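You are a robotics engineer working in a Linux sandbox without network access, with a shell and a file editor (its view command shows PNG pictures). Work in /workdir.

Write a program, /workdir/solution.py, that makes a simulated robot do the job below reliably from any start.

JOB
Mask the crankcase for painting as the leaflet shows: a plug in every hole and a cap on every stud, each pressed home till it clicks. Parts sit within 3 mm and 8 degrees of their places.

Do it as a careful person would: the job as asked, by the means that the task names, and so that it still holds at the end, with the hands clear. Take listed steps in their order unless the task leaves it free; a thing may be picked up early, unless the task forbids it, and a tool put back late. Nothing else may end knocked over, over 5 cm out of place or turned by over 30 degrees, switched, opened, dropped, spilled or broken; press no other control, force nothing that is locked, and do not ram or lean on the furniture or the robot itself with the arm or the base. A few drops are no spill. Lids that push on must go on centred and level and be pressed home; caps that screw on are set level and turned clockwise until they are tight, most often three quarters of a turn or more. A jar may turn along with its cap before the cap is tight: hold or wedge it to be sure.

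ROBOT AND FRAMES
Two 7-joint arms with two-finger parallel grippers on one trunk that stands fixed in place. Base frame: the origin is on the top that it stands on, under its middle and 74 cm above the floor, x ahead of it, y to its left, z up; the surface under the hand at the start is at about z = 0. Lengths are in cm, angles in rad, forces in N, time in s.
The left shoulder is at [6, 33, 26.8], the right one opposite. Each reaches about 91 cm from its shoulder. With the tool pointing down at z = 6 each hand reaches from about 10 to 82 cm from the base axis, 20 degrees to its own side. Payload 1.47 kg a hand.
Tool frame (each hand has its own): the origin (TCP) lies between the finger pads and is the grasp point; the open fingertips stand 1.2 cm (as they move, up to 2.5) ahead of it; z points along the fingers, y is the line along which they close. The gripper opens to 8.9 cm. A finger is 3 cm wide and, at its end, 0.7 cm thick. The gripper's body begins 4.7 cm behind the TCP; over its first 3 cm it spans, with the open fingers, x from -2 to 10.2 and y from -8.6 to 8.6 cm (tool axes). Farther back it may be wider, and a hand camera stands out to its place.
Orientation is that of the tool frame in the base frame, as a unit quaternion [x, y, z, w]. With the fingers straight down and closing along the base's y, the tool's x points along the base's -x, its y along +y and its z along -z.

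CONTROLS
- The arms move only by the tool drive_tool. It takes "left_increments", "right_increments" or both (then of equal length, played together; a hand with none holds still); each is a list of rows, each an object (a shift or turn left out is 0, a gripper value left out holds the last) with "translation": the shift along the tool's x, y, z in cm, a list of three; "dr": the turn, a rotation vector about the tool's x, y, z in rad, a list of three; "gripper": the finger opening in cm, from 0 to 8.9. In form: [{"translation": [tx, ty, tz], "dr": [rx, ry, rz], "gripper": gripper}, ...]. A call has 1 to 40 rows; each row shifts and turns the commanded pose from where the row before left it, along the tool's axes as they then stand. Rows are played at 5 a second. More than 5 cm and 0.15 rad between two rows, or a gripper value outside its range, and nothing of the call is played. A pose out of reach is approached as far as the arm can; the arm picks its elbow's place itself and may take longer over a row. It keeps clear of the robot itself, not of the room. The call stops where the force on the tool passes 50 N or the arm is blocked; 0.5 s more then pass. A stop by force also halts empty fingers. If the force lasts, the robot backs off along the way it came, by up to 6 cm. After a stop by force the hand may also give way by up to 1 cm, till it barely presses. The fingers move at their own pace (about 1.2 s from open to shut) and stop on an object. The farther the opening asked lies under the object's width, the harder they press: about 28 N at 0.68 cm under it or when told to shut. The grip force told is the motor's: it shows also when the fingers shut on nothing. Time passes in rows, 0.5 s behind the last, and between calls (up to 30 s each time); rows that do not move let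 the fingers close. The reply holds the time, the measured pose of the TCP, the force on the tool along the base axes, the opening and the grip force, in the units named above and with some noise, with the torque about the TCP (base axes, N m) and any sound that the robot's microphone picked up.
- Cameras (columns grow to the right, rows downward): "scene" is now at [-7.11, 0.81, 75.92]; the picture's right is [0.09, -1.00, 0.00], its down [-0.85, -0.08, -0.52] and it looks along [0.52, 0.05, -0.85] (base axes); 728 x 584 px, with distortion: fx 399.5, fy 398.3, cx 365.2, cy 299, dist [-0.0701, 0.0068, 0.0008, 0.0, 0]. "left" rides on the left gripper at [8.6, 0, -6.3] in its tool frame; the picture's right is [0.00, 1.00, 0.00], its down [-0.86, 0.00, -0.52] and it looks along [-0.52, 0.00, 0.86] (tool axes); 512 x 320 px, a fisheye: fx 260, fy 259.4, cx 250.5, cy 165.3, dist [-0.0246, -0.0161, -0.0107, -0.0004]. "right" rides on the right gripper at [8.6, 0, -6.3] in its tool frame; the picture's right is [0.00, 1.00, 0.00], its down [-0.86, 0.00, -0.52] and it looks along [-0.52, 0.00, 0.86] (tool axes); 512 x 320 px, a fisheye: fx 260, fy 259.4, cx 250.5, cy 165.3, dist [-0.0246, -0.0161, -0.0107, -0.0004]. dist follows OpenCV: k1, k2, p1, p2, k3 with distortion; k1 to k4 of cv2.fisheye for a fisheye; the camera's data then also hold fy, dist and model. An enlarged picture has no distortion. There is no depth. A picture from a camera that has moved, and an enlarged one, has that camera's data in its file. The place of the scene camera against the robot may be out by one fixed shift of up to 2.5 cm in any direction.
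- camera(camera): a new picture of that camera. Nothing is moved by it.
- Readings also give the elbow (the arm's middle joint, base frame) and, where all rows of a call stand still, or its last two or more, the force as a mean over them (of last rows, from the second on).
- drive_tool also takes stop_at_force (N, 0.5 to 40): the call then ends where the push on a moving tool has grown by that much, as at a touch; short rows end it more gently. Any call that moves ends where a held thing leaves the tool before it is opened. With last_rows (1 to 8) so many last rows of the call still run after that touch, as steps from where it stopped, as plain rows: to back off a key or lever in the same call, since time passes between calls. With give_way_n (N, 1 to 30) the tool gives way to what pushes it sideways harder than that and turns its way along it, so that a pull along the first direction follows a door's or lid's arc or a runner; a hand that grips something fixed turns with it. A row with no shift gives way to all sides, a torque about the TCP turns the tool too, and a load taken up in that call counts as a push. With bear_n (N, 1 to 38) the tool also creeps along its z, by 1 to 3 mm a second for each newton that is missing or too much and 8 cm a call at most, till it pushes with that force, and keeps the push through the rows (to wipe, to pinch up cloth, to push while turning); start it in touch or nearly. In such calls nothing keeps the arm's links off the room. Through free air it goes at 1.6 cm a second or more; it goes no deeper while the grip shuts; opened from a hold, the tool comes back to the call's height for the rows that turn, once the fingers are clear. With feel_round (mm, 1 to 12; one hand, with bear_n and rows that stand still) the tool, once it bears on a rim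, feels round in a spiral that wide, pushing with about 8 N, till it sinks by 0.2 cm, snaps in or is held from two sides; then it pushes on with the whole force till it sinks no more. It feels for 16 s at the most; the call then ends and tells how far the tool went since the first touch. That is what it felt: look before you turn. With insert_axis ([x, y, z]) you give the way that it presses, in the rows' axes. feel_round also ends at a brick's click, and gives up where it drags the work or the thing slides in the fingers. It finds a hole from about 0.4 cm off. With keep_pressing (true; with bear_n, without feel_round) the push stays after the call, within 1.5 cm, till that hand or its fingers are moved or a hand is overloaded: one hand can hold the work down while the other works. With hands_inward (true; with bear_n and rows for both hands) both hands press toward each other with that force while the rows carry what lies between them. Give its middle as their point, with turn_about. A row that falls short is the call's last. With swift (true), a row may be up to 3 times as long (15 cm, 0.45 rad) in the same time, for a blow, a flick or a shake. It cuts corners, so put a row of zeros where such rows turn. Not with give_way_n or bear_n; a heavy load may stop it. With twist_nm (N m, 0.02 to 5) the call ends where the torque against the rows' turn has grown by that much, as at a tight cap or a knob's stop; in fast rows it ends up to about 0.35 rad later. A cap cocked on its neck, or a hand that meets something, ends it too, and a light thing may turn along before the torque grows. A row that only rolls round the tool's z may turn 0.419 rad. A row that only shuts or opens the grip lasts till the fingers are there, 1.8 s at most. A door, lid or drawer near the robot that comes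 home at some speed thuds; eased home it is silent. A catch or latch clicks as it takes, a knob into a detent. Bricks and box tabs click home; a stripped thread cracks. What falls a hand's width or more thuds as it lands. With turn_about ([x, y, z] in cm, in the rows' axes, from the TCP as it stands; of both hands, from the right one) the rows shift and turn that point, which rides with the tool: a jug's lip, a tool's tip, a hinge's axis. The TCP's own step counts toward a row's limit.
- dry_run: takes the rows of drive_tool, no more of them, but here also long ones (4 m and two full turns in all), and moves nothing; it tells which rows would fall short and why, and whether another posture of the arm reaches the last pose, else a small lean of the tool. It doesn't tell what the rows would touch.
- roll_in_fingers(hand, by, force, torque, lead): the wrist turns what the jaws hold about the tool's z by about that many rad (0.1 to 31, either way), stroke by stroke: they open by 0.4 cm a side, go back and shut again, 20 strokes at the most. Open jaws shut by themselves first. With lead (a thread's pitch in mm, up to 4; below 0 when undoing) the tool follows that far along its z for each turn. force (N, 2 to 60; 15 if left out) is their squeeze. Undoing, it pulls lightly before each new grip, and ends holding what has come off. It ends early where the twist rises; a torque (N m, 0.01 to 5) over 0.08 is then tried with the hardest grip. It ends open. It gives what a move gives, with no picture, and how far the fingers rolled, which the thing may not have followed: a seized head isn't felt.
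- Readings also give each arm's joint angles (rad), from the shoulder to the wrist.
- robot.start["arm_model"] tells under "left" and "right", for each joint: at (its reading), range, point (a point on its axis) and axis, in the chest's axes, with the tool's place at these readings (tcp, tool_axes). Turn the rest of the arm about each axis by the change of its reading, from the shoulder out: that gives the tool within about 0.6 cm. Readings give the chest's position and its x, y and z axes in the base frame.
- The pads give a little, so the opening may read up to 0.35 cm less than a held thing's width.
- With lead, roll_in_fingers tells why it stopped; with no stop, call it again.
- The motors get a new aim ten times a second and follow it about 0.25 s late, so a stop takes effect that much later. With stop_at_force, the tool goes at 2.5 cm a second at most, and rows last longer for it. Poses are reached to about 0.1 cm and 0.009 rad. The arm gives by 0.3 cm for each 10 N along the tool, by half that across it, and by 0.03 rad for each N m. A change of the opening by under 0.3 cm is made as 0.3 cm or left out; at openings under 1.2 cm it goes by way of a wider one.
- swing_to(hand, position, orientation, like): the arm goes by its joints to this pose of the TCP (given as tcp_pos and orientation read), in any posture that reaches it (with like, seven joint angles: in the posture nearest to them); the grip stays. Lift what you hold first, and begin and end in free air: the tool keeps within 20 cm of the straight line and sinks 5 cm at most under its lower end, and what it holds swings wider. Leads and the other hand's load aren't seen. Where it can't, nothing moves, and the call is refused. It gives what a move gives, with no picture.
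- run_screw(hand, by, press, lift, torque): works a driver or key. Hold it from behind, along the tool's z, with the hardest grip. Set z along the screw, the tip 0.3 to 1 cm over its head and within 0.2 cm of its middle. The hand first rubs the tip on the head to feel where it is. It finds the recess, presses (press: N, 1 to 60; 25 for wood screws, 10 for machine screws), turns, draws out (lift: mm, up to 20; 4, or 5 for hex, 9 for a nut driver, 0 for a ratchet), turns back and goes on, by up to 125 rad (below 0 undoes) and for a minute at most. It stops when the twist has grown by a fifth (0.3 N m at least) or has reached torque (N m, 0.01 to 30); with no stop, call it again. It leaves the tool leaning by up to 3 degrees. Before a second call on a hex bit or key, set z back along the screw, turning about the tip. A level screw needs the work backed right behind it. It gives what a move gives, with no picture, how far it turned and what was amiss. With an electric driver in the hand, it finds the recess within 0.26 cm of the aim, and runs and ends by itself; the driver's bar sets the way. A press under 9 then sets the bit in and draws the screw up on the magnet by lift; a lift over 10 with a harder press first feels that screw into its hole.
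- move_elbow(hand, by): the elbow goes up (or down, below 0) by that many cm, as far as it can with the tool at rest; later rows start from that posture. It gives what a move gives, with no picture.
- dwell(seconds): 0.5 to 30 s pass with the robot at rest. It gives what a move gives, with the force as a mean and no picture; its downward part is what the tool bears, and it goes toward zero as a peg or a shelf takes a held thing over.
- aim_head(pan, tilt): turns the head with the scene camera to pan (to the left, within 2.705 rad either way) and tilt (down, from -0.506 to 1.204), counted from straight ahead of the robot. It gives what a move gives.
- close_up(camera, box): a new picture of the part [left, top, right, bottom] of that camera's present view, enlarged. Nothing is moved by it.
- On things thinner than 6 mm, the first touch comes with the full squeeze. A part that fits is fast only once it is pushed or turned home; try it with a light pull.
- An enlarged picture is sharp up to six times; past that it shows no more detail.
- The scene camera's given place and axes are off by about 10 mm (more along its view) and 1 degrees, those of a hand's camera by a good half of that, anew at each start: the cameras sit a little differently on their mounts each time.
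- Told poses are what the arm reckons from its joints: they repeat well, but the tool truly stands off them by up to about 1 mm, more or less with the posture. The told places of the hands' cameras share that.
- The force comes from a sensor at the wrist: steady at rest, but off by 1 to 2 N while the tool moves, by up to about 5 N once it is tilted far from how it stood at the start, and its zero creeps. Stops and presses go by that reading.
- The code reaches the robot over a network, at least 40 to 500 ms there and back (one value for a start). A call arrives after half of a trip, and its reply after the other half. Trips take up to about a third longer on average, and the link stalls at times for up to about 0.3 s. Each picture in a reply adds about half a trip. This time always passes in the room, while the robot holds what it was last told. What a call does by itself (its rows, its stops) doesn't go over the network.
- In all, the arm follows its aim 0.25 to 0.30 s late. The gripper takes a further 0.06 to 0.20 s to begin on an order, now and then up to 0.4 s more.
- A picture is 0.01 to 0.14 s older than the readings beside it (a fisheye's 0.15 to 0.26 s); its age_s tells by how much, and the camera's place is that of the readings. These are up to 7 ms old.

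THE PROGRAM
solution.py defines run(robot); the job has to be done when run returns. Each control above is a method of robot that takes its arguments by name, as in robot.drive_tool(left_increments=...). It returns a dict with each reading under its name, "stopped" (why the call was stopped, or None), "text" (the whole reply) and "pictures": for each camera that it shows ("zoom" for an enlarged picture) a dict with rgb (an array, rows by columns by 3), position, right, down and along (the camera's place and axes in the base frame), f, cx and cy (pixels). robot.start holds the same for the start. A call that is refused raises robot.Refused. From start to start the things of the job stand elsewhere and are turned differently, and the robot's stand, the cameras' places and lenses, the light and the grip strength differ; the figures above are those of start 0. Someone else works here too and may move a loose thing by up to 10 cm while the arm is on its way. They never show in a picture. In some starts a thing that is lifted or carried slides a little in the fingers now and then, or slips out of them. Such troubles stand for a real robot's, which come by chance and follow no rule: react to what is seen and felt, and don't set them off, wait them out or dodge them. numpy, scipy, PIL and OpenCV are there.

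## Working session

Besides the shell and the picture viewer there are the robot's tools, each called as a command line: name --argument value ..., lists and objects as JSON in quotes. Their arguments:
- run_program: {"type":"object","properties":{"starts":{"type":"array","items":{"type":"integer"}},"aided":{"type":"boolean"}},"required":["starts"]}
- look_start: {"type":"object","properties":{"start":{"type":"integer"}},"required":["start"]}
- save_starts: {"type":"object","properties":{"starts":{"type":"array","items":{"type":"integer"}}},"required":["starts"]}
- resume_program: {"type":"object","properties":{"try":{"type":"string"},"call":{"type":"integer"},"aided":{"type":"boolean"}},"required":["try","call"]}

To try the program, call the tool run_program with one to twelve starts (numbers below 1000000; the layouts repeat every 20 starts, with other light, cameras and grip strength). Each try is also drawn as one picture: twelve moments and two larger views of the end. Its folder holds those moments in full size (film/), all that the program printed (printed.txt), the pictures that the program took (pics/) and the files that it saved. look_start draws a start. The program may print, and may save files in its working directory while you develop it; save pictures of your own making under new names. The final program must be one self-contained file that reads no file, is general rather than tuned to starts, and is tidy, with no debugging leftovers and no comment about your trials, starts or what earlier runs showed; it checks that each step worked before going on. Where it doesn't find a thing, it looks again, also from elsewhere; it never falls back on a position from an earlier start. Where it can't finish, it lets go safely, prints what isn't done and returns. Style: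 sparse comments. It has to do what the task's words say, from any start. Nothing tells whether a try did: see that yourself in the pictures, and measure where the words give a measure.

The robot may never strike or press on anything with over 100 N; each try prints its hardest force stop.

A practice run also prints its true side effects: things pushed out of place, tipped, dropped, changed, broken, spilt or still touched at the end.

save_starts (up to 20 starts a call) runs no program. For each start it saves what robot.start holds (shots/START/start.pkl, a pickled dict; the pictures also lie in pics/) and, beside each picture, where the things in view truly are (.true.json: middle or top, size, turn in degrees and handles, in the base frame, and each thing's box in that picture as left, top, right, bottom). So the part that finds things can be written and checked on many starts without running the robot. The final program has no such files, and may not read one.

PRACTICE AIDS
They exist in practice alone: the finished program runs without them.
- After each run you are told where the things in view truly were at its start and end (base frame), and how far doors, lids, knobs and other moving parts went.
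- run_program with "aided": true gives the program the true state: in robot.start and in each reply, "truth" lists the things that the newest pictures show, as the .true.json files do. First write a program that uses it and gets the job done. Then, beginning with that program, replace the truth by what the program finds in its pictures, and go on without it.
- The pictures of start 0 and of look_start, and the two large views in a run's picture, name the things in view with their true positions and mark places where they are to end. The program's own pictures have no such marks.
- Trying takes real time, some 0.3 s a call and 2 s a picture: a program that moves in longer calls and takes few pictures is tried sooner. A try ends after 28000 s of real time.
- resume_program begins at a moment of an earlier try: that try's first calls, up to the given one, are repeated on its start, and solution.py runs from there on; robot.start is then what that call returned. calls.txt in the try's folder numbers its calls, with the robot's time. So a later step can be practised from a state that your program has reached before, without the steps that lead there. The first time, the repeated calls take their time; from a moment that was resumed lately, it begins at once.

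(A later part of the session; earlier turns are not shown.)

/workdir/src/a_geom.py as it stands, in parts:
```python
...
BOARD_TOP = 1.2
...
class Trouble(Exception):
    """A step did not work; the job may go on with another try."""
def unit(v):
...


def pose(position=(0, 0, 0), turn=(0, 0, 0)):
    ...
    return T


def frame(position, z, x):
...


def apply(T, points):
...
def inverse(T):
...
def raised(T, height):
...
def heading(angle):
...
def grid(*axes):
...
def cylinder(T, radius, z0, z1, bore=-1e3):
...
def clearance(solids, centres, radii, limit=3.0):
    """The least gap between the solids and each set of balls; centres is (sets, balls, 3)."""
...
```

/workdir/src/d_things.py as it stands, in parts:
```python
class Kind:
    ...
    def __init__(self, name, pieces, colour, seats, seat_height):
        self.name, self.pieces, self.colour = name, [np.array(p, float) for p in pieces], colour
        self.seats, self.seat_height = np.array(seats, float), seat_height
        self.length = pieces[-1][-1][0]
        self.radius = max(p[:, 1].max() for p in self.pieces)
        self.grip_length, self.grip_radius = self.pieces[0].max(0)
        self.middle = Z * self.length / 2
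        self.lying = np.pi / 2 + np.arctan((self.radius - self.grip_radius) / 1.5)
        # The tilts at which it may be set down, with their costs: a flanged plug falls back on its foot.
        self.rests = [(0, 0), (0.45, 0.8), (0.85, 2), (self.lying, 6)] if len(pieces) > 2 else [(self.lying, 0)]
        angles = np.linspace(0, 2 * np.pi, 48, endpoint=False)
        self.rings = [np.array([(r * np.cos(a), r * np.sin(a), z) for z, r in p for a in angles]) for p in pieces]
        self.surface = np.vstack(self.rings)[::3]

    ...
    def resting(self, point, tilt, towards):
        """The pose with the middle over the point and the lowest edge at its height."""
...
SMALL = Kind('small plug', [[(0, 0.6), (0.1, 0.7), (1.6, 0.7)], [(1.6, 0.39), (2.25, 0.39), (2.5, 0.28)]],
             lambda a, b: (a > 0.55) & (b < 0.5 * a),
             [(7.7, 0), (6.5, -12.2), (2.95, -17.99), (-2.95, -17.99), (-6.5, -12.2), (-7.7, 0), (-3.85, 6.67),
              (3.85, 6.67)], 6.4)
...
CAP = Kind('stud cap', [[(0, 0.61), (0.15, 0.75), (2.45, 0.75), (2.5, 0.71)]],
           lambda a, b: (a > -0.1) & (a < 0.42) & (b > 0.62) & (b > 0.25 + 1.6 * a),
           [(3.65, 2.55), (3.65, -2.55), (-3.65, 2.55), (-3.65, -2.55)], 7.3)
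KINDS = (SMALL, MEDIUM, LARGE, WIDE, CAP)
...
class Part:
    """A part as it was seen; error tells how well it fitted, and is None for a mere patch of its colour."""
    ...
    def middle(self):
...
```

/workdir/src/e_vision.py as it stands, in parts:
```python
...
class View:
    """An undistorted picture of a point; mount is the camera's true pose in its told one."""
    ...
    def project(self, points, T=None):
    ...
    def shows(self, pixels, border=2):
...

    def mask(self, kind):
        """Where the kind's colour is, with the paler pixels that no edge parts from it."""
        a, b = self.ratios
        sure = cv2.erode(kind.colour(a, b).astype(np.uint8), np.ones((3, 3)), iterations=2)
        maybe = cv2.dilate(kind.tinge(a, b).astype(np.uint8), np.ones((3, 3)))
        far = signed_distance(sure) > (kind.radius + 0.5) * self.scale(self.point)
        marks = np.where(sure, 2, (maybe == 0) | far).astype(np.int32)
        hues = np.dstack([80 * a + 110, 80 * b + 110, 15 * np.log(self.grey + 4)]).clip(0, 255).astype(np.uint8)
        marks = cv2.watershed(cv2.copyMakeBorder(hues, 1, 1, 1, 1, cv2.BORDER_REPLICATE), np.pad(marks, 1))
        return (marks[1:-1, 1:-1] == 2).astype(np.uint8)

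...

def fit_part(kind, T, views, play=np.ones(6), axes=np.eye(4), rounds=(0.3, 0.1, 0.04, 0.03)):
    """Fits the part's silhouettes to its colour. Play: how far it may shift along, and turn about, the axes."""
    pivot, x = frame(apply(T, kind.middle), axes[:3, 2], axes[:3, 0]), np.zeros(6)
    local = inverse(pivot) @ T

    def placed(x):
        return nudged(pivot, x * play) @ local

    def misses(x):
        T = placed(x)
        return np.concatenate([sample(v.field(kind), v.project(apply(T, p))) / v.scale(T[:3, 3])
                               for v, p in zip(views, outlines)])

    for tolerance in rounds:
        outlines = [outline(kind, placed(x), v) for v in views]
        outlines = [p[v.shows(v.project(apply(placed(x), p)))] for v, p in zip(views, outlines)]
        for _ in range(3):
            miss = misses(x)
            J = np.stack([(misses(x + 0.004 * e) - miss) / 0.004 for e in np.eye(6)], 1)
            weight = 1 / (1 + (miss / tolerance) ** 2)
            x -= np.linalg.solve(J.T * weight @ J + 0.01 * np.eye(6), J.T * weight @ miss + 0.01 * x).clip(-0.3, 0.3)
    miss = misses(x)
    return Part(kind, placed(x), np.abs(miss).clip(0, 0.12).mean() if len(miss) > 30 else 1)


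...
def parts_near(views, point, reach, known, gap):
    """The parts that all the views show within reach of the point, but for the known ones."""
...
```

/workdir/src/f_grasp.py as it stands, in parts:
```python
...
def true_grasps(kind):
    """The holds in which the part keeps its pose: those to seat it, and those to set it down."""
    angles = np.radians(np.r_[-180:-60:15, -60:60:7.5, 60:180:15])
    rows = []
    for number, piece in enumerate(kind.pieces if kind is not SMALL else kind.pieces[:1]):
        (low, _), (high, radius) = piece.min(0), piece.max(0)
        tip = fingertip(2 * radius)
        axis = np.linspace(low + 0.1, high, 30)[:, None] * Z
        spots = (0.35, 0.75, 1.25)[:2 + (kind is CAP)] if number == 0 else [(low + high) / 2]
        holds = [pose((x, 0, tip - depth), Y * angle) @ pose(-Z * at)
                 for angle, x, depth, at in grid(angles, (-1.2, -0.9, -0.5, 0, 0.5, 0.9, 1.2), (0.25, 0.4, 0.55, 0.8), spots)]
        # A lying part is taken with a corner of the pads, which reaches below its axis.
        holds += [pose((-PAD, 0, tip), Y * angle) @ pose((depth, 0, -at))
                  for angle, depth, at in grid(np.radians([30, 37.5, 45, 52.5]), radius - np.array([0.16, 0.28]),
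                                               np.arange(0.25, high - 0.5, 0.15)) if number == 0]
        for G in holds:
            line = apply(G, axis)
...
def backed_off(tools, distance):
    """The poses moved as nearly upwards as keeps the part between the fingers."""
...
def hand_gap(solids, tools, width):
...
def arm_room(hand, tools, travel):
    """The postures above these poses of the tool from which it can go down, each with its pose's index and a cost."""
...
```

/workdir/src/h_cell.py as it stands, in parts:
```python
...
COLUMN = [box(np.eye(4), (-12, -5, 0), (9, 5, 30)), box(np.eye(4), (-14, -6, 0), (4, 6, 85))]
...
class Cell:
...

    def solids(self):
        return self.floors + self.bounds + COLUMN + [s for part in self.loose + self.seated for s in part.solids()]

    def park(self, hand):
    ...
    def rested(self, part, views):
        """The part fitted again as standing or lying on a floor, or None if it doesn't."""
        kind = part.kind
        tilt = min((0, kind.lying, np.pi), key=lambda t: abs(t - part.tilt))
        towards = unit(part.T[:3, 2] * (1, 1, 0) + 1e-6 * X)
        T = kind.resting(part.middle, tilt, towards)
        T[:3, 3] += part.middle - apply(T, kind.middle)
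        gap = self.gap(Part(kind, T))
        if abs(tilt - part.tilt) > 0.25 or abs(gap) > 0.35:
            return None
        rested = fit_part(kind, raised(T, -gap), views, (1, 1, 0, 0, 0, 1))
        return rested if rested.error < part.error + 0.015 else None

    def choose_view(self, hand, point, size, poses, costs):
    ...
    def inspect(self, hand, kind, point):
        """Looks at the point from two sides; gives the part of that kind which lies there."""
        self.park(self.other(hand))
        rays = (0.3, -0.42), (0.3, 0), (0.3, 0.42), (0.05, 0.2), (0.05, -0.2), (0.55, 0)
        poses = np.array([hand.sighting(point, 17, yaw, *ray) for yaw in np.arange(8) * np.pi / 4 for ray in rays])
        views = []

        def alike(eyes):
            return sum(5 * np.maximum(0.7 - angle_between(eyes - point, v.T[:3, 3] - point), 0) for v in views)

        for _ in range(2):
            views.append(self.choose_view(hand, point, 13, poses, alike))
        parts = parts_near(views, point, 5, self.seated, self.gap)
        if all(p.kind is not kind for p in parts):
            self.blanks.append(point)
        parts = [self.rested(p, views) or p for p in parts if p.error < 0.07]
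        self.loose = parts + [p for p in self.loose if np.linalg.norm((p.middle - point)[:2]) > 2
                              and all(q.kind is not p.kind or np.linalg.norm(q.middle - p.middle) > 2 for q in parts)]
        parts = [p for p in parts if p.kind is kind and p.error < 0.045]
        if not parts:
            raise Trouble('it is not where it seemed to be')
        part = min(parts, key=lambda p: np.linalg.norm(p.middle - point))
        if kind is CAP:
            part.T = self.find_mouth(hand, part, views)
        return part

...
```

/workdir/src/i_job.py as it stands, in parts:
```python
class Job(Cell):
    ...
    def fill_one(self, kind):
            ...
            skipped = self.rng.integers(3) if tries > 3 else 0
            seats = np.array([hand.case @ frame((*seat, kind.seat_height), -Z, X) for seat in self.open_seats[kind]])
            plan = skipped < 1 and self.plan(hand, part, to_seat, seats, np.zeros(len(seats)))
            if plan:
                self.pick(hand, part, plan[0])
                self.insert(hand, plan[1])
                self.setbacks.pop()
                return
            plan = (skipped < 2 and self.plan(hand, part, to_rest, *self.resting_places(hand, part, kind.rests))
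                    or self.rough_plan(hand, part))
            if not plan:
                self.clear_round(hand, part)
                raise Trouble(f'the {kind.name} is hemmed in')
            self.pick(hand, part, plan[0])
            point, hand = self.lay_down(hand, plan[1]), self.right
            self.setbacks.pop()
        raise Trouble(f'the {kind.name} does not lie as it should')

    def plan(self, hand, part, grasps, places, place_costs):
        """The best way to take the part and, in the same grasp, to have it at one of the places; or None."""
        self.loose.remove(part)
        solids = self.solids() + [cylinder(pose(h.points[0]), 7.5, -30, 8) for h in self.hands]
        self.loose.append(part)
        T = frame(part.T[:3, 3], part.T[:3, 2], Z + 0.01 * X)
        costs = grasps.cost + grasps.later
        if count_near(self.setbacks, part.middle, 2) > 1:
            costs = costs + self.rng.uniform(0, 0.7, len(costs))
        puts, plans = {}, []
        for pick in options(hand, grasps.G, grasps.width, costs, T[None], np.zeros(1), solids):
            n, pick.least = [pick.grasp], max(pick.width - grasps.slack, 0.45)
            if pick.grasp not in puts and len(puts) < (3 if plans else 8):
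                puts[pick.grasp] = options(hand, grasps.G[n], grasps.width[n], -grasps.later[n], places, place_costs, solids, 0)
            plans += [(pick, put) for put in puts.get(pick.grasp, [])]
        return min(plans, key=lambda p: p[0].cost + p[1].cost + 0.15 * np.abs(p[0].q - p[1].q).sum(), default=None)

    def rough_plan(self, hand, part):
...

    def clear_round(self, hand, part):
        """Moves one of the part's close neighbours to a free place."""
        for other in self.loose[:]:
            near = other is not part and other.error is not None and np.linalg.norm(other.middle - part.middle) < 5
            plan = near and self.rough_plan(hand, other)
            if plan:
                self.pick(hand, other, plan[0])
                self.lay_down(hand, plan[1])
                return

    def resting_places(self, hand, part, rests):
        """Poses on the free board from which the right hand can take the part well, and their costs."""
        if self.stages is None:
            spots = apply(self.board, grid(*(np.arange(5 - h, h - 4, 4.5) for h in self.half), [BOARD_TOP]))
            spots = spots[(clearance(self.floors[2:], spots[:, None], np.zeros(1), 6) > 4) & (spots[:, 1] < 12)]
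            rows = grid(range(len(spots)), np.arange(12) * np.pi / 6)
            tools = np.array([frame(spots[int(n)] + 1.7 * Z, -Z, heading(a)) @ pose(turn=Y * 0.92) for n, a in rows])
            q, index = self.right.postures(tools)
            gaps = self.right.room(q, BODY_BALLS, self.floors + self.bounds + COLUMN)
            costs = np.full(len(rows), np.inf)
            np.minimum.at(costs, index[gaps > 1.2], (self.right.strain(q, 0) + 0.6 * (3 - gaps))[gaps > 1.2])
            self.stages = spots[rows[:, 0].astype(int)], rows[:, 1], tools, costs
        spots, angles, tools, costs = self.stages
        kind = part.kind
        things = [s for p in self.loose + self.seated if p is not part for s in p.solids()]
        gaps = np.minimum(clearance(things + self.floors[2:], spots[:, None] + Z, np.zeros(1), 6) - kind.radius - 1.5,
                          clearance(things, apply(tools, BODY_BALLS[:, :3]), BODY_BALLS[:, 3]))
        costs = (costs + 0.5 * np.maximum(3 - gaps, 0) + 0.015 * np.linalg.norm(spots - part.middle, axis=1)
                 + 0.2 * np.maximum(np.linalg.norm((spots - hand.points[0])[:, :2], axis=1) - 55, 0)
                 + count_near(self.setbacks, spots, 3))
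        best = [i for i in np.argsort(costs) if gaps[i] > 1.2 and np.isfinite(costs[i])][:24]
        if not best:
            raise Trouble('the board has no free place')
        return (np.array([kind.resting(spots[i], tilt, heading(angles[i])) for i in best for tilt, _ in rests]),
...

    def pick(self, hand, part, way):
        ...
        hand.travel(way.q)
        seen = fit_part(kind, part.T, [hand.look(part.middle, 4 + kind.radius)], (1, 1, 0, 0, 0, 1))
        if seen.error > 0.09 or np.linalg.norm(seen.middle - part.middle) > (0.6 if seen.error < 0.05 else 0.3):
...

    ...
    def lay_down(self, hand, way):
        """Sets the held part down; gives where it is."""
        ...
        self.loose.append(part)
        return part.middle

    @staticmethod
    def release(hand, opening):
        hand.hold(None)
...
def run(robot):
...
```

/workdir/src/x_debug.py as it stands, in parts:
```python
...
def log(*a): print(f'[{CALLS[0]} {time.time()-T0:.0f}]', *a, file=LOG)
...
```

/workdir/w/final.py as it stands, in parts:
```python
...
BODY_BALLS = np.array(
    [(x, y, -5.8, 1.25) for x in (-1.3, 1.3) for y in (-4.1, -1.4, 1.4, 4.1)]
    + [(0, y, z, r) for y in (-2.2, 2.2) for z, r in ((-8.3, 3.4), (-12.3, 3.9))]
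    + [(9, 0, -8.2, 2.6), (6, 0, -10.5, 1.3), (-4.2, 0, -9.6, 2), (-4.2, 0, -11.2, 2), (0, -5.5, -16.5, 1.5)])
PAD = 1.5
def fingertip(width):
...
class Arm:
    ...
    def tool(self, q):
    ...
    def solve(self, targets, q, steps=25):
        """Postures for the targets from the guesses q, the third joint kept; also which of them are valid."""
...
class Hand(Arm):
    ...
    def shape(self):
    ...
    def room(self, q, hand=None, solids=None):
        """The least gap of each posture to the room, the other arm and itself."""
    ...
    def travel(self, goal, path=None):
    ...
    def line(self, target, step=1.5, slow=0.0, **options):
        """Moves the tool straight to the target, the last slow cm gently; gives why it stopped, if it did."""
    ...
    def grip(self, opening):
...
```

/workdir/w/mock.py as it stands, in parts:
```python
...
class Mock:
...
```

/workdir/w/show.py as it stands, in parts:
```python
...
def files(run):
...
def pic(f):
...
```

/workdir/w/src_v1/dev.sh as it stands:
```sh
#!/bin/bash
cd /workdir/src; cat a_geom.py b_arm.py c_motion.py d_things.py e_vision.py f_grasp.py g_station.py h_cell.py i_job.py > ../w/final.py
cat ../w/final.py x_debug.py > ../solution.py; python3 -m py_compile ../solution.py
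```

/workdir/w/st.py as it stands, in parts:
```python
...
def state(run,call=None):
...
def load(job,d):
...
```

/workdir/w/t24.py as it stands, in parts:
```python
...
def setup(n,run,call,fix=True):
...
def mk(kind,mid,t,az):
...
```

```bash
cd /workdir/src; cp -r ../src ../w/src_v2; python3 - <<'E'
import re
def sub(f,a,b):
    s=open(f).read(); assert s.count(a)==1,(f,a,s.count(a)); open(f,'w').write(s.replace(a,b))
sub('d_things.py','''        # The tilts at which it may be set down, with their costs: a flanged plug falls back on its foot.
        self.rests = [(0, 0), (0.45, 0.8), (0.85, 2), (self.lying, 6)] if len(pieces) > 2 else [(self.lying, 0)]
''','''        # The tilts at which it may be set down, with their costs: a flanged plug settles on its foot, others on their side.
        self.rests = [(0, 0), (0.45, 0.8), (0.85, 2), (self.lying, 6)] if len(pieces) > 2 else [(self.lying, 0), (2.15, 3)]
''')
sub('f_grasp.py',"spots = (0.35, 0.75, 1.25)[:2 + (kind is CAP)] if number == 0","spots = (0.35, 0.75, 1.25)[:2 + (kind in (SMALL, CAP))] if number == 0")
sub('h_cell.py','''    def solids(self):
        return self.floors + self.bounds + COLUMN + [s for part in self.loose + self.seated for s in part.solids()]
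''','''    def things(self, but=None):
        return [solid for part in self.loose + self.seated if part is not but for solid in part.solids()]

    def solids(self, but=None):
        return self.floors + self.bounds + COLUMN + self.things(but)
''')
sub('i_job.py','''        self.loose.remove(part)
        solids = self.solids() + [cylinder(pose(h.points[0]), 7.5, -30, 8) for h in self.hands]
        self.loose.append(part)
''','''        solids = self.solids(part) + [cylinder(pose(h.points[0]), 7.5, -30, 8) for h in self.hands]
''')
sub('i_job.py','''        kind = part.kind
        things = [s for p in self.loose + self.seated if p is not part for s in p.solids()]
''','''        kind, things = part.kind, self.things(part)
''')
E
./dev.sh; cd ../w; cat > t27.py <<'E'
from t24 import *
from multiprocessing import Pool
def chain(j,kind,T):
    steps=[]
    for _ in range(5):
        part=Part(kind,T,.01); j.loose=[part]; h=j.left if part.middle[1]>14 else j.right
        seats=np.array([h.case @ frame((*seat, kind.seat_height), -Z, X) for seat in kind.seats])
        a,b=true_grasps(kind)
        r=j.plan(h,part,a,seats[:2],np.zeros(len(seats[:2])))
        if r: return steps+[f'SEAT {r[0].cost:.1f}']
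        r=j.plan(h,part,b,*j.resting_places(h,part,kind.rests))
        if not r: return steps+['STUCK']
        new=Part(kind,r[1].tool@r[1].G); t=new.tilt
        steps.append(f'{np.degrees(t):.0f}({r[0].cost:.1f},w{r[0].width:.1f})')
        t=0 if t<0.9 else kind.lying
        T=kind.resting(np.r_[new.middle[:2],BOARD_TOP],t,unit(new.T[:3,2]*(1,1,0)+1e-6*X)*(1))
        if t and T[:3,2]@new.T[:3,2]<0.3: T=kind.resting(np.r_[new.middle[:2],BOARD_TOP],t,-unit(new.T[:3,2]*(1,1,0)))
    return steps+['LOOP']
def job(a):
    n,k=a; kind=KINDS[k]; j=setup(n,f'016_start{n}',0+100); j.seated=[]; out=[]
    for xy in ((-8,-26),(10,-28),(-6,27)):
        p=apply(j.board,np.r_[xy,BOARD_TOP])
        if clearance(j.floors[2:],p[None,None]+Z,np.zeros(1),6)[0]<3: continue
        for t,az in [(np.pi,0),(0,0)]+[(kind.lying,a) for a in (0.3,1.9,3.4,5)]:
            if t==0 and kind is SMALL: continue
            out.append(f'{kind.name} {xy} tilt {np.degrees(t):.0f} az {az}: '+' '.join(chain(j,kind,kind.resting(p,t,heading(az)))))
    return out
if __name__=='__main__':
    for o in Pool(2).map(job,[(n,k) for n in (12,8) for k in range(5)],1):
        for l in o:
            if 'tilt 180' in l or 'SEAT' not in l or l.count('(')>2: print(l)
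E
time python3 t27.py
```

```text
small plug (-8, -26) tilt 180 az 0: 123(5.6,w1.4) SEAT 3.3
small plug (10, -28) tilt 180 az 0: 123(5.0,w1.4) SEAT 3.4
medium plug (-8, -26) tilt 180 az 0: 107(11.1,w2.4) 49(4.2,w1.5) SEAT 0.7
medium plug (-8, -26) tilt 107 az 0.3: 107(8.7,w1.5) 49(4.5,w1.5) SEAT 0.7
medium plug (10, -28) tilt 180 az 0: 107(10.9,w2.4) 49(4.2,w1.5) SEAT 0.7
large plug (-8, -26) tilt 180 az 0: 122(10.7,w2.8) 49(7.4,w3.4) SEAT 0.7
large plug (-8, -26) tilt 122 az 0.3: 122(10.5,w2.8) 49(7.4,w3.4) SEAT 0.7
large plug (10, -28) tilt 180 az 0: 122(10.4,w2.8) 49(7.4,w3.4) SEAT 0.7
large plug (10, -28) tilt 122 az 0.3: 122(9.4,w1.5) 49(7.3,w3.4) SEAT 0.7
wide plug (-8, -26) tilt 180 az 0: 136(11.0,w3.9) 49(8.4,w4.6) SEAT 0.7
wide plug (-8, -26) tilt 136 az 0.3: 136(10.8,w3.9) 49(8.4,w4.6) SEAT 0.7
wide plug (10, -28) tilt 180 az 0: 136(10.2,w3.9) 49(8.4,w4.6) SEAT 0.7
wide plug (10, -28) tilt 136 az 0.3: 136(10.7,w4.6) 49(8.4,w4.6) SEAT 0.7
stud cap (-8, -26) tilt 180 az 0: 123(4.1,w1.5) SEAT 2.2
stud cap (10, -28) tilt 180 az 0: 123(4.0,w1.5) SEAT 2.3
small plug (-8, -26) tilt 180 az 0: 123(5.1,w1.4) SEAT 3.3
small plug (10, -28) tilt 180 az 0: 123(4.8,w1.4) SEAT 3.3
medium plug (-8, -26) tilt 180 az 0: 107(10.9,w2.4) 49(4.3,w1.5) SEAT 0.7
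medium plug (-8, -26) tilt 107 az 0.3: 107(8.5,w1.5) 49(4.3,w1.5) SEAT 0.7
medium plug (10, -28) tilt 180 az 0: 107(10.9,w2.4) 49(4.3,w1.5) SEAT 0.7
large plug (-8, -26) tilt 180 az 0: 122(10.5,w2.8) 49(7.5,w3.4) SEAT 0.7
large plug (-8, -26) tilt 122 az 0.3: 122(10.5,w2.8) 49(7.5,w3.4) SEAT 0.7
large plug (10, -28) tilt 180 az 0: 122(10.4,w2.8) 49(7.5,w3.4) SEAT 0.7
wide plug (-8, -26) tilt 180 az 0: 136(10.3,w3.9) 49(8.2,w4.6) SEAT 0.7
wide plug (-8, -26) tilt 136 az 0.3: 136(10.6,w3.9) 49(8.2,w4.6) SEAT 0.7
wide plug (10, -28) tilt 180 az 0: 136(10.4,w3.9) 49(8.2,w4.6) SEAT 0.7
stud cap (-8, -26) tilt 180 az 0: 123(4.0,w1.5) SEAT 2.1
stud cap (10, -28) tilt 180 az 0: 123(4.0,w1.5) SEAT 2.1
real	1m33.735s
user	2m54.187s
sys	0m1.068s
```

```bash
cd /workdir/src; python3 - <<'E'
def sub(f,a,b):
    s=open(f).read(); assert s.count(a)==1,(f,a,s.count(a)); open(f,'w').write(s.replace(a,b))
sub('e_vision.py','''    def mask(self, kind):
''','''    def sees(self, points, screens):
        """Which of the points are in the picture and not behind one of these solids."""
        rays = points[:, None] + unit(self.T[:3, 3] - points)[:, None] * np.arange(0.2, 3.5, 0.2)[:, None]
        return self.shows(self.project(points)) & (clearance(screens, rays, np.zeros(rays.shape[1]), 0.1) > 0)

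    def mask(self, kind):
''')
sub('e_vision.py','''def fit_part(kind, T, views, play=np.ones(6), axes=np.eye(4), rounds=(0.3, 0.1, 0.04, 0.03)):
    """Fits the part's silhouettes to its colour. Play: how far it may shift along, and turn about, the axes."""
    pivot, x = frame(apply(T, kind.middle), axes[:3, 2], axes[:3, 0]), np.zeros(6)
''','''def fit_part(kind, T, views, play=np.ones(6), screens=(), rounds=(0.3, 0.1, 0.04, 0.03)):
    """Fits the part's silhouettes to its colour. Play: how far it may shift along, and turn about, the base's axes."""
    pivot, x = pose(apply(T, kind.middle)), np.zeros(6)
''')
sub('e_vision.py','''        outlines = [p[v.shows(v.project(apply(placed(x), p)))] for v, p in zip(views, outlines)]
''','''        outlines = [p[v.sees(apply(placed(x), p), screens)] for v, p in zip(views, outlines)]
''')
sub('h_cell.py','''        """The part fitted again as standing or lying on a floor, or None if it doesn't."""
        kind = part.kind
''','''        """The part fitted again without its hidden edges, and as standing or lying on a floor if it does."""
        kind = part.kind
        part = min(part, fit_part(kind, part.T, views, screens=self.floors), key=lambda p: p.error)
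''')
sub('h_cell.py','''            return None
        rested = fit_part(kind, raised(T, -gap), views, (1, 1, 0, 0, 0, 1))
        return rested if rested.error < part.error + 0.015 else None
''','''            return part
        rested = fit_part(kind, raised(T, -gap), views, (1, 1, 0, 0, 0, 1), self.floors)
        return rested if rested.error < part.error + 0.015 else part
''')
sub('h_cell.py',"parts = [self.rested(p, views) or p for p in parts if p.error < 0.07]","parts = [self.rested(p, views) for p in parts if p.error < 0.08]")
sub('i_job.py',"4 + kind.radius)], (1, 1, 0, 0, 0, 1))","4 + kind.radius)], (1, 1, 0, 0, 0, 1), self.floors)")
E
grep -n "axes=" *.py | grep -v "^x[123_]b*" | head; grep -n "fit_part(" [a-i]_*.py; ./dev.sh; cd ../w; cat > t28.py <<'E'
from st import *
from mock import Mock
from multiprocessing import Pool
import re
def go(run):
    n=int(run.split('start')[1]); j=Job(Mock(n)); F=files(run); out=[]; side=None; last=None
    L=open(f'/workdir/runs/{run}/log.txt').read().split('\n')
    for i,l in enumerate(L):
        m=re.match(r'\[(\d+) \d+\]\s+travel (.)',l)
        if m: side=m[2]
        m=re.match(r'\[\d+ \d+\] ==== fill (.*) clock',l)
        if m: kind=[k for k in KINDS if k.name==m[1]][0]
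        m=re.match(r'\[(\d+) \d+\] inspect (right|left) \[(.*?)\] \S+ [a-z ]+ \[(.*?)\] tilt (\d+) az \S+ e (\S+)(?: \| dtrue \[(.*?)\] tilt (\S+))?',l)
        t=re.match(r'\[(\d+) \d+\] inspect TROUBLE it is not where',l)
        if not (m or t) or kind is CAP: continue
        call=int((m or t)[1]); load(j,state(run,call)); h=j.hands[side=='l']
        cs=[k for k in F if k<=call][-2:]
        if m:
            f=lambda s:np.array(s.split(),float); point=f(m[3]); old=f(m[4]); true=old-f(m[7]) if m[7] else old*np.nan; last=point,true
        elif n==1: point,true=np.array([47.45,-10.76,2.1]),np.array([48.2,-10.8,.7])
        else: continue
        views=[View(pic(F[c]),h.mount,point) for c in cs]
        ps=[p for p in parts_near(views,point,5,j.seated,j.gap) if p.kind is kind]
        if not ps: out.append((run,call,'NONE')); continue
        p=min(ps,key=lambda p:np.linalg.norm(p.middle-point)); r=j.rested(p,views)
        out.append((run,call,kind.name,float(m[6]) if m else None,p.error,r.error,np.linalg.norm(old-true) if m else None,np.linalg.norm(r.middle-true),m and int(m[5]),np.degrees(r.tilt),m and m[8]))
    return out
if __name__=='__main__':
    R=sum(Pool(2).map(go,['017_start1','017_start12','017_start2','017_start4','017_start10','017_start19'],1),[])
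    for r in R:
        if len(r)<4 or r[3] is None or r[5]>0.03 or r[7]>0.15 or abs(r[8]-r[9])>3 or r[6]>0.15: print(*[round(x,3) if isinstance(x,float) else x for x in r])
    G=[r for r in R if len(r)>4 and r[3] is not None]
    print(len(G),'old e',np.mean([r[3] for r in G]),'new',np.mean([r[5] for r in G]),'old d',np.nanmean([r[6] for r in G]),'new',np.nanmean([r[7] for r in G]))
E
time python3 t28.py
```

```text
e_vision.py:208:def fit_part(kind, T, views, play=np.ones(6), screens=(), rounds=(0.3, 0.1, 0.04, 0.03)):
e_vision.py:254:        guesses.append(fit_part(kind, T, views, rounds=(0.3,)))
e_vision.py:255:    fits = [fit_part(kind, g.T, views) for g in sorted(guesses, key=lambda g: g.error)[:4]]
e_vision.py:257:    fits.append(fit_part(kind, best.reversed, views))
h_cell.py:201:        part = min(part, fit_part(kind, part.T, views, screens=self.floors), key=lambda p: p.error)
h_cell.py:209:        rested = fit_part(kind, raised(T, -gap), views, (1, 1, 0, 0, 0, 1), self.floors)
h_cell.py:253:        seen = fit_part(CAP, cap.T, [view], (1, 1, 0, 0, 0, 1))
i_job.py:111:        seen = fit_part(kind, part.T, [hand.look(part.middle, 4 + kind.radius)], (1, 1, 0, 0, 0, 1), self.floors)
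017_start1 113 small plug 0.036 0.036 0.034 0.213 0.213 107 107.542 90
017_start1 127 small plug 0.03 0.029 0.03 0.089 0.089 90 90.0 90
017_start1 521 small plug 0.042 0.031 0.044 0.095 0.101 90 90.0 90
017_start1 535 small plug None 0.041 0.033 None 0.026 None 90.0 None
017_start1 549 small plug 0.041 0.038 0.038 0.051 0.064 90 90.0 90
017_start1 561 small plug None 0.042 0.048 None 0.071 None 90.0 None
017_start1 575 small plug 0.016 0.014 0.012 0.205 0.172 87 88.639 90
017_start1 591 small plug None 0.05 0.033 None 0.06 None 90.0 None
017_start1 606 small plug None 0.051 0.035 None 0.075 None 90.0 None
017_start1 635 small plug 0.041 0.035 0.037 0.063 0.048 90 90.0 90
017_start1 648 small plug None 0.046 0.03 None 0.045 None 90.0 None
017_start1 662 small plug 0.041 0.039 0.03 0.081 0.089 90 90.0 90
017_start1 676 small plug 0.042 0.035 0.031 0.061 0.058 90 90.0 90
017_start1 688 small plug 0.039 0.029 0.041 0.085 0.08 90 90.0 90
017_start1 701 small plug None 0.042 0.037 None 0.045 None 90.0 None
017_start12 86 small plug 0.025 0.015 0.025 0.197 0.198 90 90.0 90
017_start12 254 small plug 0.04 0.032 0.029 0.164 0.168 90 90.0 90
017_start12 324 small plug 0.013 0.013 0.013 0.213 0.213 91 90.538 90
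017_start12 363 small plug 0.01 0.01 0.023 0.127 0.2 0 0.0 0
017_start12 400 small plug 0.022 0.02 0.022 0.16 0.163 90 90.0 90
017_start12 749 small plug 0.018 0.007 0.018 0.152 0.151 180 180.0 180
017_start12 1281 small plug 0.02 0.008 0.02 0.148 0.153 180 180.0 180
017_start2 154 small plug 0.032 0.018 0.032 0.07 0.069 90 90.0 90
017_start2 420 small plug 0.038 0.026 0.038 0.073 0.074 90 90.0 90
017_start2 670 large plug 0.032 0.021 0.032 0.072 0.073 0 0.0 0
017_start2 707 large plug 0.031 0.028 0.031 0.054 0.051 0 0.0 0
017_start2 740 wide plug 0.03 0.018 0.03 0.073 0.069 0 0.0 0
017_start4 478 medium plug 0.029 0.029 0.029 0.156 0.156 3 2.727 3
017_start4 554 large plug 0.012 0.012 0.012 0.157 0.152 2 1.817 0
017_start4 590 large plug 0.033 0.02 0.033 0.106 0.104 0 0.0 0
017_start10 122 small plug 0.019 0.018 0.018 0.18 0.18 105 104.799 90
017_start10 467 small plug 0.043 0.041 0.043 0.041 0.045 90 90.0 90
017_start19 316 small plug 0.033 0.019 0.033 0.078 0.082 90 90.0 90
017_start19 379 small plug 0.032 0.024 0.032 0.073 0.077 90 90.0 90
017_start19 419 small plug 0.012 0.011 0.011 0.18 0.183 90 90.136 90
017_start19 584 medium plug 0.011 0.011 0.011 0.156 0.159 0 0.064 0
017_start19 692 wide plug 0.034 0.02 0.034 0.124 0.127 0 0.0 0
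176 old e 0.02009090909090909 new 0.01969840889857512 old d 0.08476347029011295 new 0.08518242471517
real	1m21.892s
user	2m31.096s
sys	0m1.654s
```

```bash
cd /workdir/w; grep -A12 "^\[363 .*inspect" ../runs/017_start12/log.txt | cut -c1-220; grep -A8 "^\[122 .*inspect" ../runs/017_start10/log.txt | cut -c1-220;  python3 show.py 017_start12 2 400 0 363- 363; cp m.png m1.png; python3 show.py 017_start10 2 400 0 122- 122; python3 -c "
import cv2,numpy as np
cv2.imwrite('m.png',np.hstack([cv2.imread('m1.png'),cv2.imread('m.png')]))"
```

```text
[363 319] inspect left [32.11 27.5   3.  ] 1.4s small plug [31.95 27.39  2.56] tilt 0 az 61 e 0.01 | dtrue [-0.05 -0.11 -0.04] tilt 0 
      small plug [28.39 30.74  1.9 ] tilt 90 az -34 e 0.029 | dtrue [-0.01 -0.16  0.  ] tilt 90
[363 322] plan  2.2s 
      cost 1.28 ang 7 G [-0.1   0.    1.21] w 1.4/2.6 tool [32.14 27.54  5.  ] z [-0.09 -0.08 -0.99] q [-0.08 -0.42  0.25  2.85  0.27  0.81  0.67] 
      cost 0.24 ang 7 G [-0.1   0.    1.21] w 1.4/2.6 tool [40.36  8.52  7.59] z [-0.13 -0.03 -0.99] q [0.33 0.06 0.25 2.29 0.11 0.88 0.77]
[364 323]   drive l 2 {} [30.33 19.96 11.63] F [-0.2  0.4  0.1] w 2.55 0.2  
[366 324]   travel l [32.16 27.54  9.48] 0.0s
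[368 325]   single fit small plug [31.95 27.36  2.56] tilt 0 az 62 e 0.017 | dtrue [-0.05 -0.14 -0.04] tilt 0 moved [-0.01 -0.03  0.  ]
[369 326]   drive l 2 {'stop_at_force': 8} [32.07 27.53  7.02] F [-0.5  0.6 -0.3] w 2.55 0.1  
[370 326]   drive l 8 {'stop_at_force': 5} [32.09 27.47  4.92] F [-0.8  0.1 -0.2] w 2.55 0.0  
[371 327]   drive l 2 {} [32.07 27.47  5.02] F [-0.1  0.1 -0.4] w 1.37 27.6  
[372 328]   drive l 2 {'stop_at_force': 9} [32.11 27.46  6.95] F [-0.2  0.1 -0.4] w 1.37 28.3  
[373 328]   drive l 2 {} [32.1  27.54  9.49] F [-0.7 -0.3 -0.3] w 1.37 28.0  
[122 91] inspect left [28.61 14.21  2.1 ] 1.0s small plug [28.65 14.33  2.07] tilt 105 az 118 e 0.019 | dtrue [0.05 0.03 0.17] tilt 90 
      small plug [32.01 18.53  2.6 ] tilt 1 az 29 e 0.012 | dtrue [ 0.01  0.03 -0.  ] tilt 0
[122 91] plan  0.0s none
[122 93] plan  0.5s 
      cost 2.61 ang -90 G [1.55 0.   2.26] w 1.4/2.6 tool [28.8  14.09  4.33] z [-0.13  0.22 -0.97] q [ 0.49 -0.15  0.25  2.62 -0.05  0.92 -0.31] 
      cost 2.80 ang -90 G [1.55 0.   2.26] w 1.4/2.6 tool [ 42.58 -14.76   4.16] z [ 0.  0. -1.] q [ 0.71  0.61  0.25  1.63 -0.18  0.92 -0.54]
[123 94]   drive l 2 {} [32.6  20.86 10.75] F [ 0.2  0.2 -0.1] w 2.6 0.0  
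[125 95]   travel l [28.8  14.1   8.87] 0.0s
[127 96]   single fit small plug [28.62 14.31  2.07] tilt 105 az 117 e 0.05 | dtrue [0.02 0.01 0.17] tilt 90 moved [-0.02 -0.02  0.  ]
```

View /workdir/w/m.png

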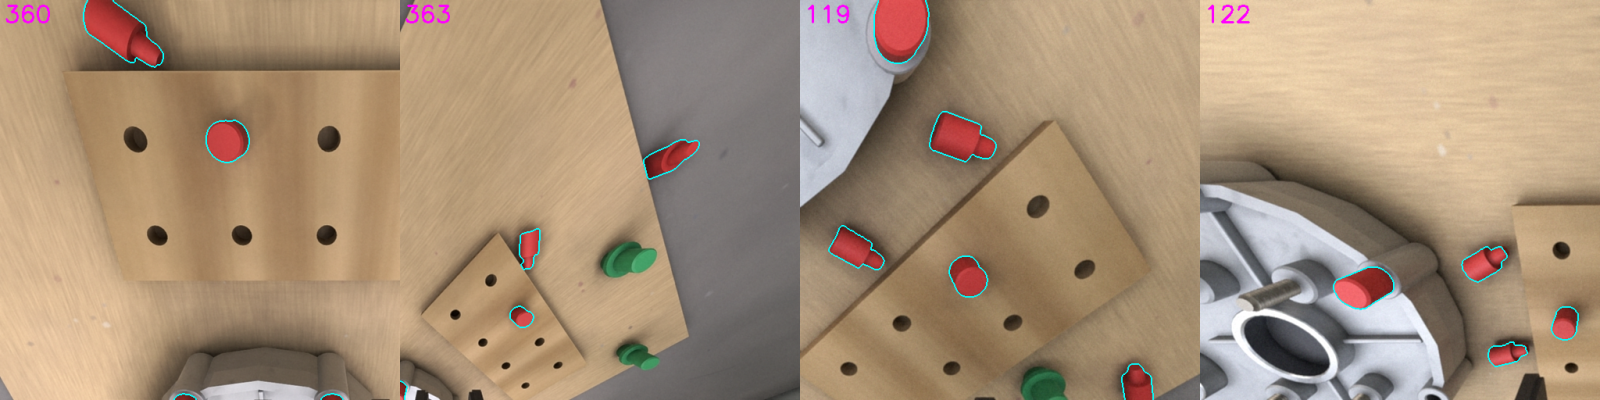

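```bash
cd /workdir/w; grep -h "inspect.*small plug.* tilt [0-5] az" ../runs/01[67]*/log.txt | sed 's/.*small plug//' | cut -c1-100 | head -40
```

```text
 [31.94 27.41  2.58] tilt 1 az 66 e 0.014 | dtrue [-0.06 -0.09 -0.02] tilt 0 
 [31.96 18.48  2.58] tilt 0 az -178 e 0.01 | dtrue [-0.04 -0.02 -0.02] tilt 0
 [31.96 18.48  2.63] tilt 0 az 99 e 0.011 | dtrue [-0.04 -0.02  0.03] tilt 0
 [37.06  8.39  2.6 ] tilt 0 az 160 e 0.007 | dtrue [ 0.06 -0.11 -0.  ] tilt 0 
 [37.06 12.47  2.45] tilt 0 az 0 e 0.019 | dtrue [ 0.06 -0.13 -0.15] tilt 0
 [32.  18.5  2.6] tilt 0 az 62 e 0.013 | dtrue [-0. -0.  0.] tilt 0
 [36.02 18.47  2.6 ] tilt 1 az 124 e 0.011 | dtrue [ 0.02 -0.03  0.  ] tilt 0
 [31.95 27.39  2.56] tilt 0 az 61 e 0.01 | dtrue [-0.05 -0.11 -0.04] tilt 0 
 [33.04 13.58  2.63] tilt 1 az 119 e 0.007 | dtrue [0.04 0.08 0.03] tilt 0
 [41.05 13.55  2.57] tilt 1 az 108 e 0.007 | dtrue [ 0.05  0.05 -0.03] tilt 0
```

```bash
cd /workdir/src; python3 - <<'E'
def sub(f,a,b):
    s=open(f).read(); assert s.count(a)==1,(f,a,s.count(a)); open(f,'w').write(s.replace(a,b))
sub('h_cell.py',"if abs(tilt - part.tilt) > 0.25 or abs(gap) > 0.35:","if abs(tilt - part.tilt) > 0.33 or abs(gap) > 0.35 or kind is SMALL and tilt == 0:")
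sub('h_cell.py',"return rested if rested.error < part.error + 0.015 else part","return Part(kind, rested.T, min(rested.error, part.error)) if rested.error < part.error + 0.015 else part")
sub('i_job.py','''            plan = (skipped < 2 and self.plan(hand, part, to_rest, *self.resting_places(hand, part, kind.rests))
                    or self.rough_plan(hand, part))
            if not plan:
                self.clear_round(hand, part)
                raise Trouble(f'the {kind.name} is hemmed in')
            self.pick(hand, part, plan[0])
            point, hand = self.lay_down(hand, plan[1]), self.right
            self.setbacks.pop()
''','''            plan = skipped < 2 and self.plan(hand, part, to_rest, *self.resting_places(hand, part, kind.rests))
            slide = not plan and skipped < 2 and self.slide_plan(hand, part)
            if slide:
                point = self.slide(hand, part, *slide)
            else:
                plan = plan or self.rough_plan(hand, part)
                if not plan:
                    self.clear_round(hand, part)
                    raise Trouble(f'the {kind.name} is hemmed in')
                self.pick(hand, part, plan[0])
                point, hand = self.lay_down(hand, plan[1]), self.right
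            self.setbacks.pop()
''')
sub('i_job.py','''    def clear_round(self, hand, part):
''','''    def slide_plan(self, hand, part):
        """For a part in the gap between the board and the leaflet, how to push it out with the shut fingertips; or None."""
        x, y, z = apply(inverse(self.board), part.middle)
        ends = apply(inverse(self.board), self.leaflet[1:3])[:, 1] + (-5, 5)
        if x < self.half[0] or not ends[0] + 3 < y < ends[1] - 3:
            return None
        rows = grid(ends, (-1, 1), (0.1, 0.2, 0.3, 0.4), np.arange(0.2, 1.6, 0.1), z + np.array([-0.1, 0.1, 0.3]))
        behind = PAD + np.hypot(part.kind.radius, part.kind.length / 2) + 0.4
        tools = np.array([self.board @ pose((self.half[0] + out, y - np.sign(end - y) * behind, height), -Y * askew)
                          @ frame(Z * fingertip(0), -Z, Y * side) for end, side, askew, out, height in rows])
        shifts = (rows[:, :1] - y) * self.board[:3, 1]
        solids = self.solids(part)
        gaps = hand_gap(solids, tools, 0)
        costs = 0.03 * np.abs(rows[:, 0] - y) + rows[:, 2] + rows[:, 4] - 5 * np.minimum(gaps, 0.3)
        for i in [i for i in np.argsort(costs) if gaps[i] > 0.1]:
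            track = np.array([pose(shifts[i] * share) @ tools[i] for share in np.linspace(0, 1, 20)])
            if hand_gap(solids, track, 0).min() > 0.1:
                for q, _, _ in sorted(arm_room(hand, track[:1], 0.12), key=lambda way: way[2]):
                    along, valid = hand.solve(track, np.tile(q, (len(track), 1)))
                    if valid.all() and hand.room(along, BODY_BALLS, solids).min() > 0.5:
                        return q, tools[i], shifts[i]
        return None

    def slide(self, hand, part, q, tool, shift):
        """Pushes the part along; gives where it is."""
        hand.grip(0)
        hand.travel(q)
        stopped = (hand.line(backed_off(tool, 2), stop_at_force=8) or hand.line(tool, slow=1, stop_at_force=5)
                   or hand.line(pose(shift) @ tool, step=1, stop_at_force=7))
        hand.line(backed_off(hand.aim, 4))
        hand.grip(3)
        if stopped:
            raise Trouble(f'the {part.kind.name} does not slide out')
        self.loose.remove(part)
        return part.middle + shift

    def clear_round(self, hand, part):
''')
E
./dev.sh; cd ../w; cat > t29.py <<'E'
from t24 import *
from multiprocessing import Pool
def go(run):
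    n=int(run.split('start')[1]); out=[]
    for call in (100,100000):
      j=setup(n,run,call,False); base=list(j.loose)
      for y in (-19,-10,-4,3,9,18):
        for kind in (SMALL,):
            p=mk(kind,apply(j.board,np.array([j.half[0]+.7,y,.7])),90,90); j.loose=[q for q in base if np.linalg.norm(q.middle-p.middle)>2]+[p]
            s=''
            for h in j.hands:
                t=time.time(); r=j.slide_plan(h,p)
                s+=f' | {h.side} {time.time()-t:.1f}s '+(f'{apply(inverse(j.board)@r[1],Z*fingertip(0))-(j.half[0],0,0)} askew {r[1][0,2]:.2f} shift {r[2][1]:.0f} gap {hand_gap(j.solids(p),r[1][None],0)[0]:.2f}' if r else 'NONE')
            out.append(f'{run} {call} y {y}'+s)
    return out
if __name__=='__main__':
    for o in Pool(2).map(go,['017_start1','017_start10','017_start13','017_start7'],1): print('\n'.join(o))
E
time python3 t29.py
```

```text
017_start1 100 y -19 | right 0.2s NONE | left 0.2s NONE
017_start1 100 y -10 | right 0.3s NONE | left 0.2s [ 0.9  -6.67  1.  ] askew 0.30 shift -16 gap 0.11
017_start1 100 y -4 | right 0.2s NONE | left 0.2s [ 0.9  -0.67  1.  ] askew 0.30 shift -22 gap 0.11
017_start1 100 y 3 | right 0.2s NONE | left 0.2s [0.9  6.33 1.  ] askew 0.30 shift -29 gap 0.11
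017_start1 100 y 9 | right 0.2s NONE | left 0.2s [ 0.9  12.33  1.  ] askew 0.30 shift -35 gap 0.11
017_start1 100 y 18 | right 0.2s NONE | left 0.2s NONE
017_start1 100000 y -19 | right 0.3s NONE | left 0.2s [  0.9  -15.67   1.  ] askew 0.30 shift -7 gap 0.11
017_start1 100000 y -10 | right 0.2s NONE | left 0.2s NONE
017_start1 100000 y -4 | right 0.3s NONE | left 0.2s [ 0.9  -0.67  1.  ] askew 0.30 shift -22 gap 0.11
017_start1 100000 y 3 | right 0.2s NONE | left 0.2s NONE
017_start1 100000 y 9 | right 0.2s NONE | left 0.2s NONE
017_start1 100000 y 18 | right 0.2s [ 0.9  14.67  1.  ] askew 0.30 shift 8 gap 0.11 | left 0.2s [ 0.9  14.67  1.  ] askew 0.30 shift 8 gap 0.11
017_start10 100 y -19 | right 0.2s NONE | left 0.2s [  0.9  -15.67   1.  ] askew 0.30 shift -7 gap 0.11
017_start10 100 y -10 | right 0.2s NONE | left 0.2s [ 0.9  -6.67  1.  ] askew 0.30 shift -16 gap 0.11
017_start10 100 y -4 | right 0.2s NONE | left 0.2s NONE
017_start10 100 y 3 | right 0.2s NONE | left 0.2s NONE
017_start10 100 y 9 | right 0.2s NONE | left 0.2s NONE
017_start10 100 y 18 | right 0.2s NONE | left 0.2s NONE
017_start10 100000 y -19 | right 0.3s NONE | left 0.2s [  0.9  -15.67   1.  ] askew 0.30 shift -7 gap 0.11
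017_start10 100000 y -10 | right 0.3s NONE | left 0.2s [ 0.9  -6.67  1.  ] askew 0.30 shift -16 gap 0.11
017_start10 100000 y -4 | right 0.3s NONE | left 0.2s [ 0.9  -0.67  1.  ] askew 0.30 shift -22 gap 0.11
017_start10 100000 y 3 | right 0.3s NONE | left 0.3s NONE
017_start10 100000 y 9 | right 0.2s NONE | left 0.2s NONE
017_start10 100000 y 18 | right 0.2s [ 0.9  14.67  1.  ] askew 0.30 shift 8 gap 0.11 | left 0.2s [ 0.9  14.67  1.  ] askew 0.30 shift 8 gap 0.11
017_start13 100 y -19 | right 0.2s [  1.1  -15.67   1.  ] askew 0.20 shift -8 gap 0.34 | left 3.4s NONE
017_start13 100 y -10 | right 0.2s [ 1.1  -6.67  1.  ] askew 0.20 shift -17 gap 0.34 | left 2.2s NONE
017_start13 100 y -4 | right 0.7s NONE | left 0.6s NONE
017_start13 100 y 3 | right 0.4s NONE | left 0.5s NONE
017_start13 100 y 9 | right 0.1s [1.2  5.67 1.  ] askew 0.20 shift 16 gap 0.32 | left 0.1s [1.2  5.67 1.  ] askew 0.20 shift 16 gap 0.32
017_start13 100 y 18 | right 0.9s [ 1.4  21.33  1.  ] askew 0.20 shift -45 gap 0.15 | left 1.2s NONE
017_start13 100000 y -19 | right 0.1s [  1.1  -15.67   1.  ] askew 0.20 shift -8 gap 0.34 | left 2.7s NONE
017_start13 100000 y -10 | right 0.1s [ 1.1  -6.67  1.  ] askew 0.20 shift -17 gap 0.34 | left 0.9s [  1.1  -13.33   1.  ] askew 0.20 shift 35 gap 0.34
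017_start13 100000 y -4 | right 0.1s [ 1.1  -0.67  1.  ] askew 0.20 shift -23 gap 0.34 | left 0.3s [ 1.2  -7.33  1.  ] askew 0.20 shift 29 gap 0.32
017_start13 100000 y 3 | right 0.1s [ 1.1  -0.33  1.  ] askew 0.20 shift 22 gap 0.34 | left 0.1s [ 1.1  -0.33  1.  ] askew 0.20 shift 22 gap 0.34
017_start13 100000 y 9 | right 0.1s [1.2  5.67 1.  ] askew 0.20 shift 16 gap 0.32 | left 0.1s [1.2  5.67 1.  ] askew 0.20 shift 16 gap 0.32
017_start13 100000 y 18 | right 0.1s [ 1.2  14.67  1.  ] askew 0.20 shift 7 gap 0.32 | left 0.1s [ 1.2  14.67  1.  ] askew 0.20 shift 7 gap 0.32
017_start7 100 y -19 | right 0.2s [  1.4  -15.67   1.  ] askew 0.20 shift -5 gap 0.41 | left 0.2s [  1.4  -15.67   1.  ] askew 0.20 shift -5 gap 0.41
017_start7 100 y -10 | right 0.2s [ 1.2  -6.67  1.  ] askew 0.20 shift -14 gap 0.41 | left 0.2s [ 1.2  -6.67  1.  ] askew 0.20 shift -14 gap 0.41
017_start7 100 y -4 | right 2.1s NONE | left 2.1s NONE
017_start7 100 y 3 | right 0.7s NONE | left 0.7s NONE
017_start7 100 y 9 | right 0.8s NONE | left 0.6s NONE
017_start7 100 y 18 | right 0.8s NONE | left 0.9s NONE
017_start7 100000 y -19 | right 0.1s [  1.4  -15.67   1.  ] askew 0.20 shift -5 gap 0.41 | left 0.1s [  1.4  -15.67   1.  ] askew 0.20 shift -5 gap 0.41
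017_start7 100000 y -10 | right 0.1s [ 1.2  -6.67  1.  ] askew 0.20 shift -14 gap 0.41 | left 0.1s [ 1.2  -6.67  1.  ] askew 0.20 shift -14 gap 0.41
017_start7 100000 y -4 | right 0.1s [ 1.4  -0.67  1.  ] askew 0.20 shift -20 gap 0.41 | left 0.1s [ 1.4  -0.67  1.  ] askew 0.20 shift -20 gap 0.41
017_start7 100000 y 3 | right 0.1s [ 1.5  -0.33  1.  ] askew 0.20 shift 25 gap 0.41 | left 0.1s [ 1.5  -0.33  1.  ] askew 0.20 shift 25 gap 0.41
017_start7 100000 y 9 | right 0.1s [1.2  5.67 1.  ] askew 0.20 shift 19 gap 0.41 | left 0.1s [1.2  5.67 1.  ] askew 0.20 shift 19 gap 0.41
017_start7 100000 y 18 | right 0.1s [ 1.4  14.67  1.  ] askew 0.20 shift 10 gap 0.41 | left 0.1s [ 1.4  14.67  1.  ] askew 0.20 shift 10 gap 0.41
real	0m21.320s
user	0m35.534s
sys	0m1.763s
```

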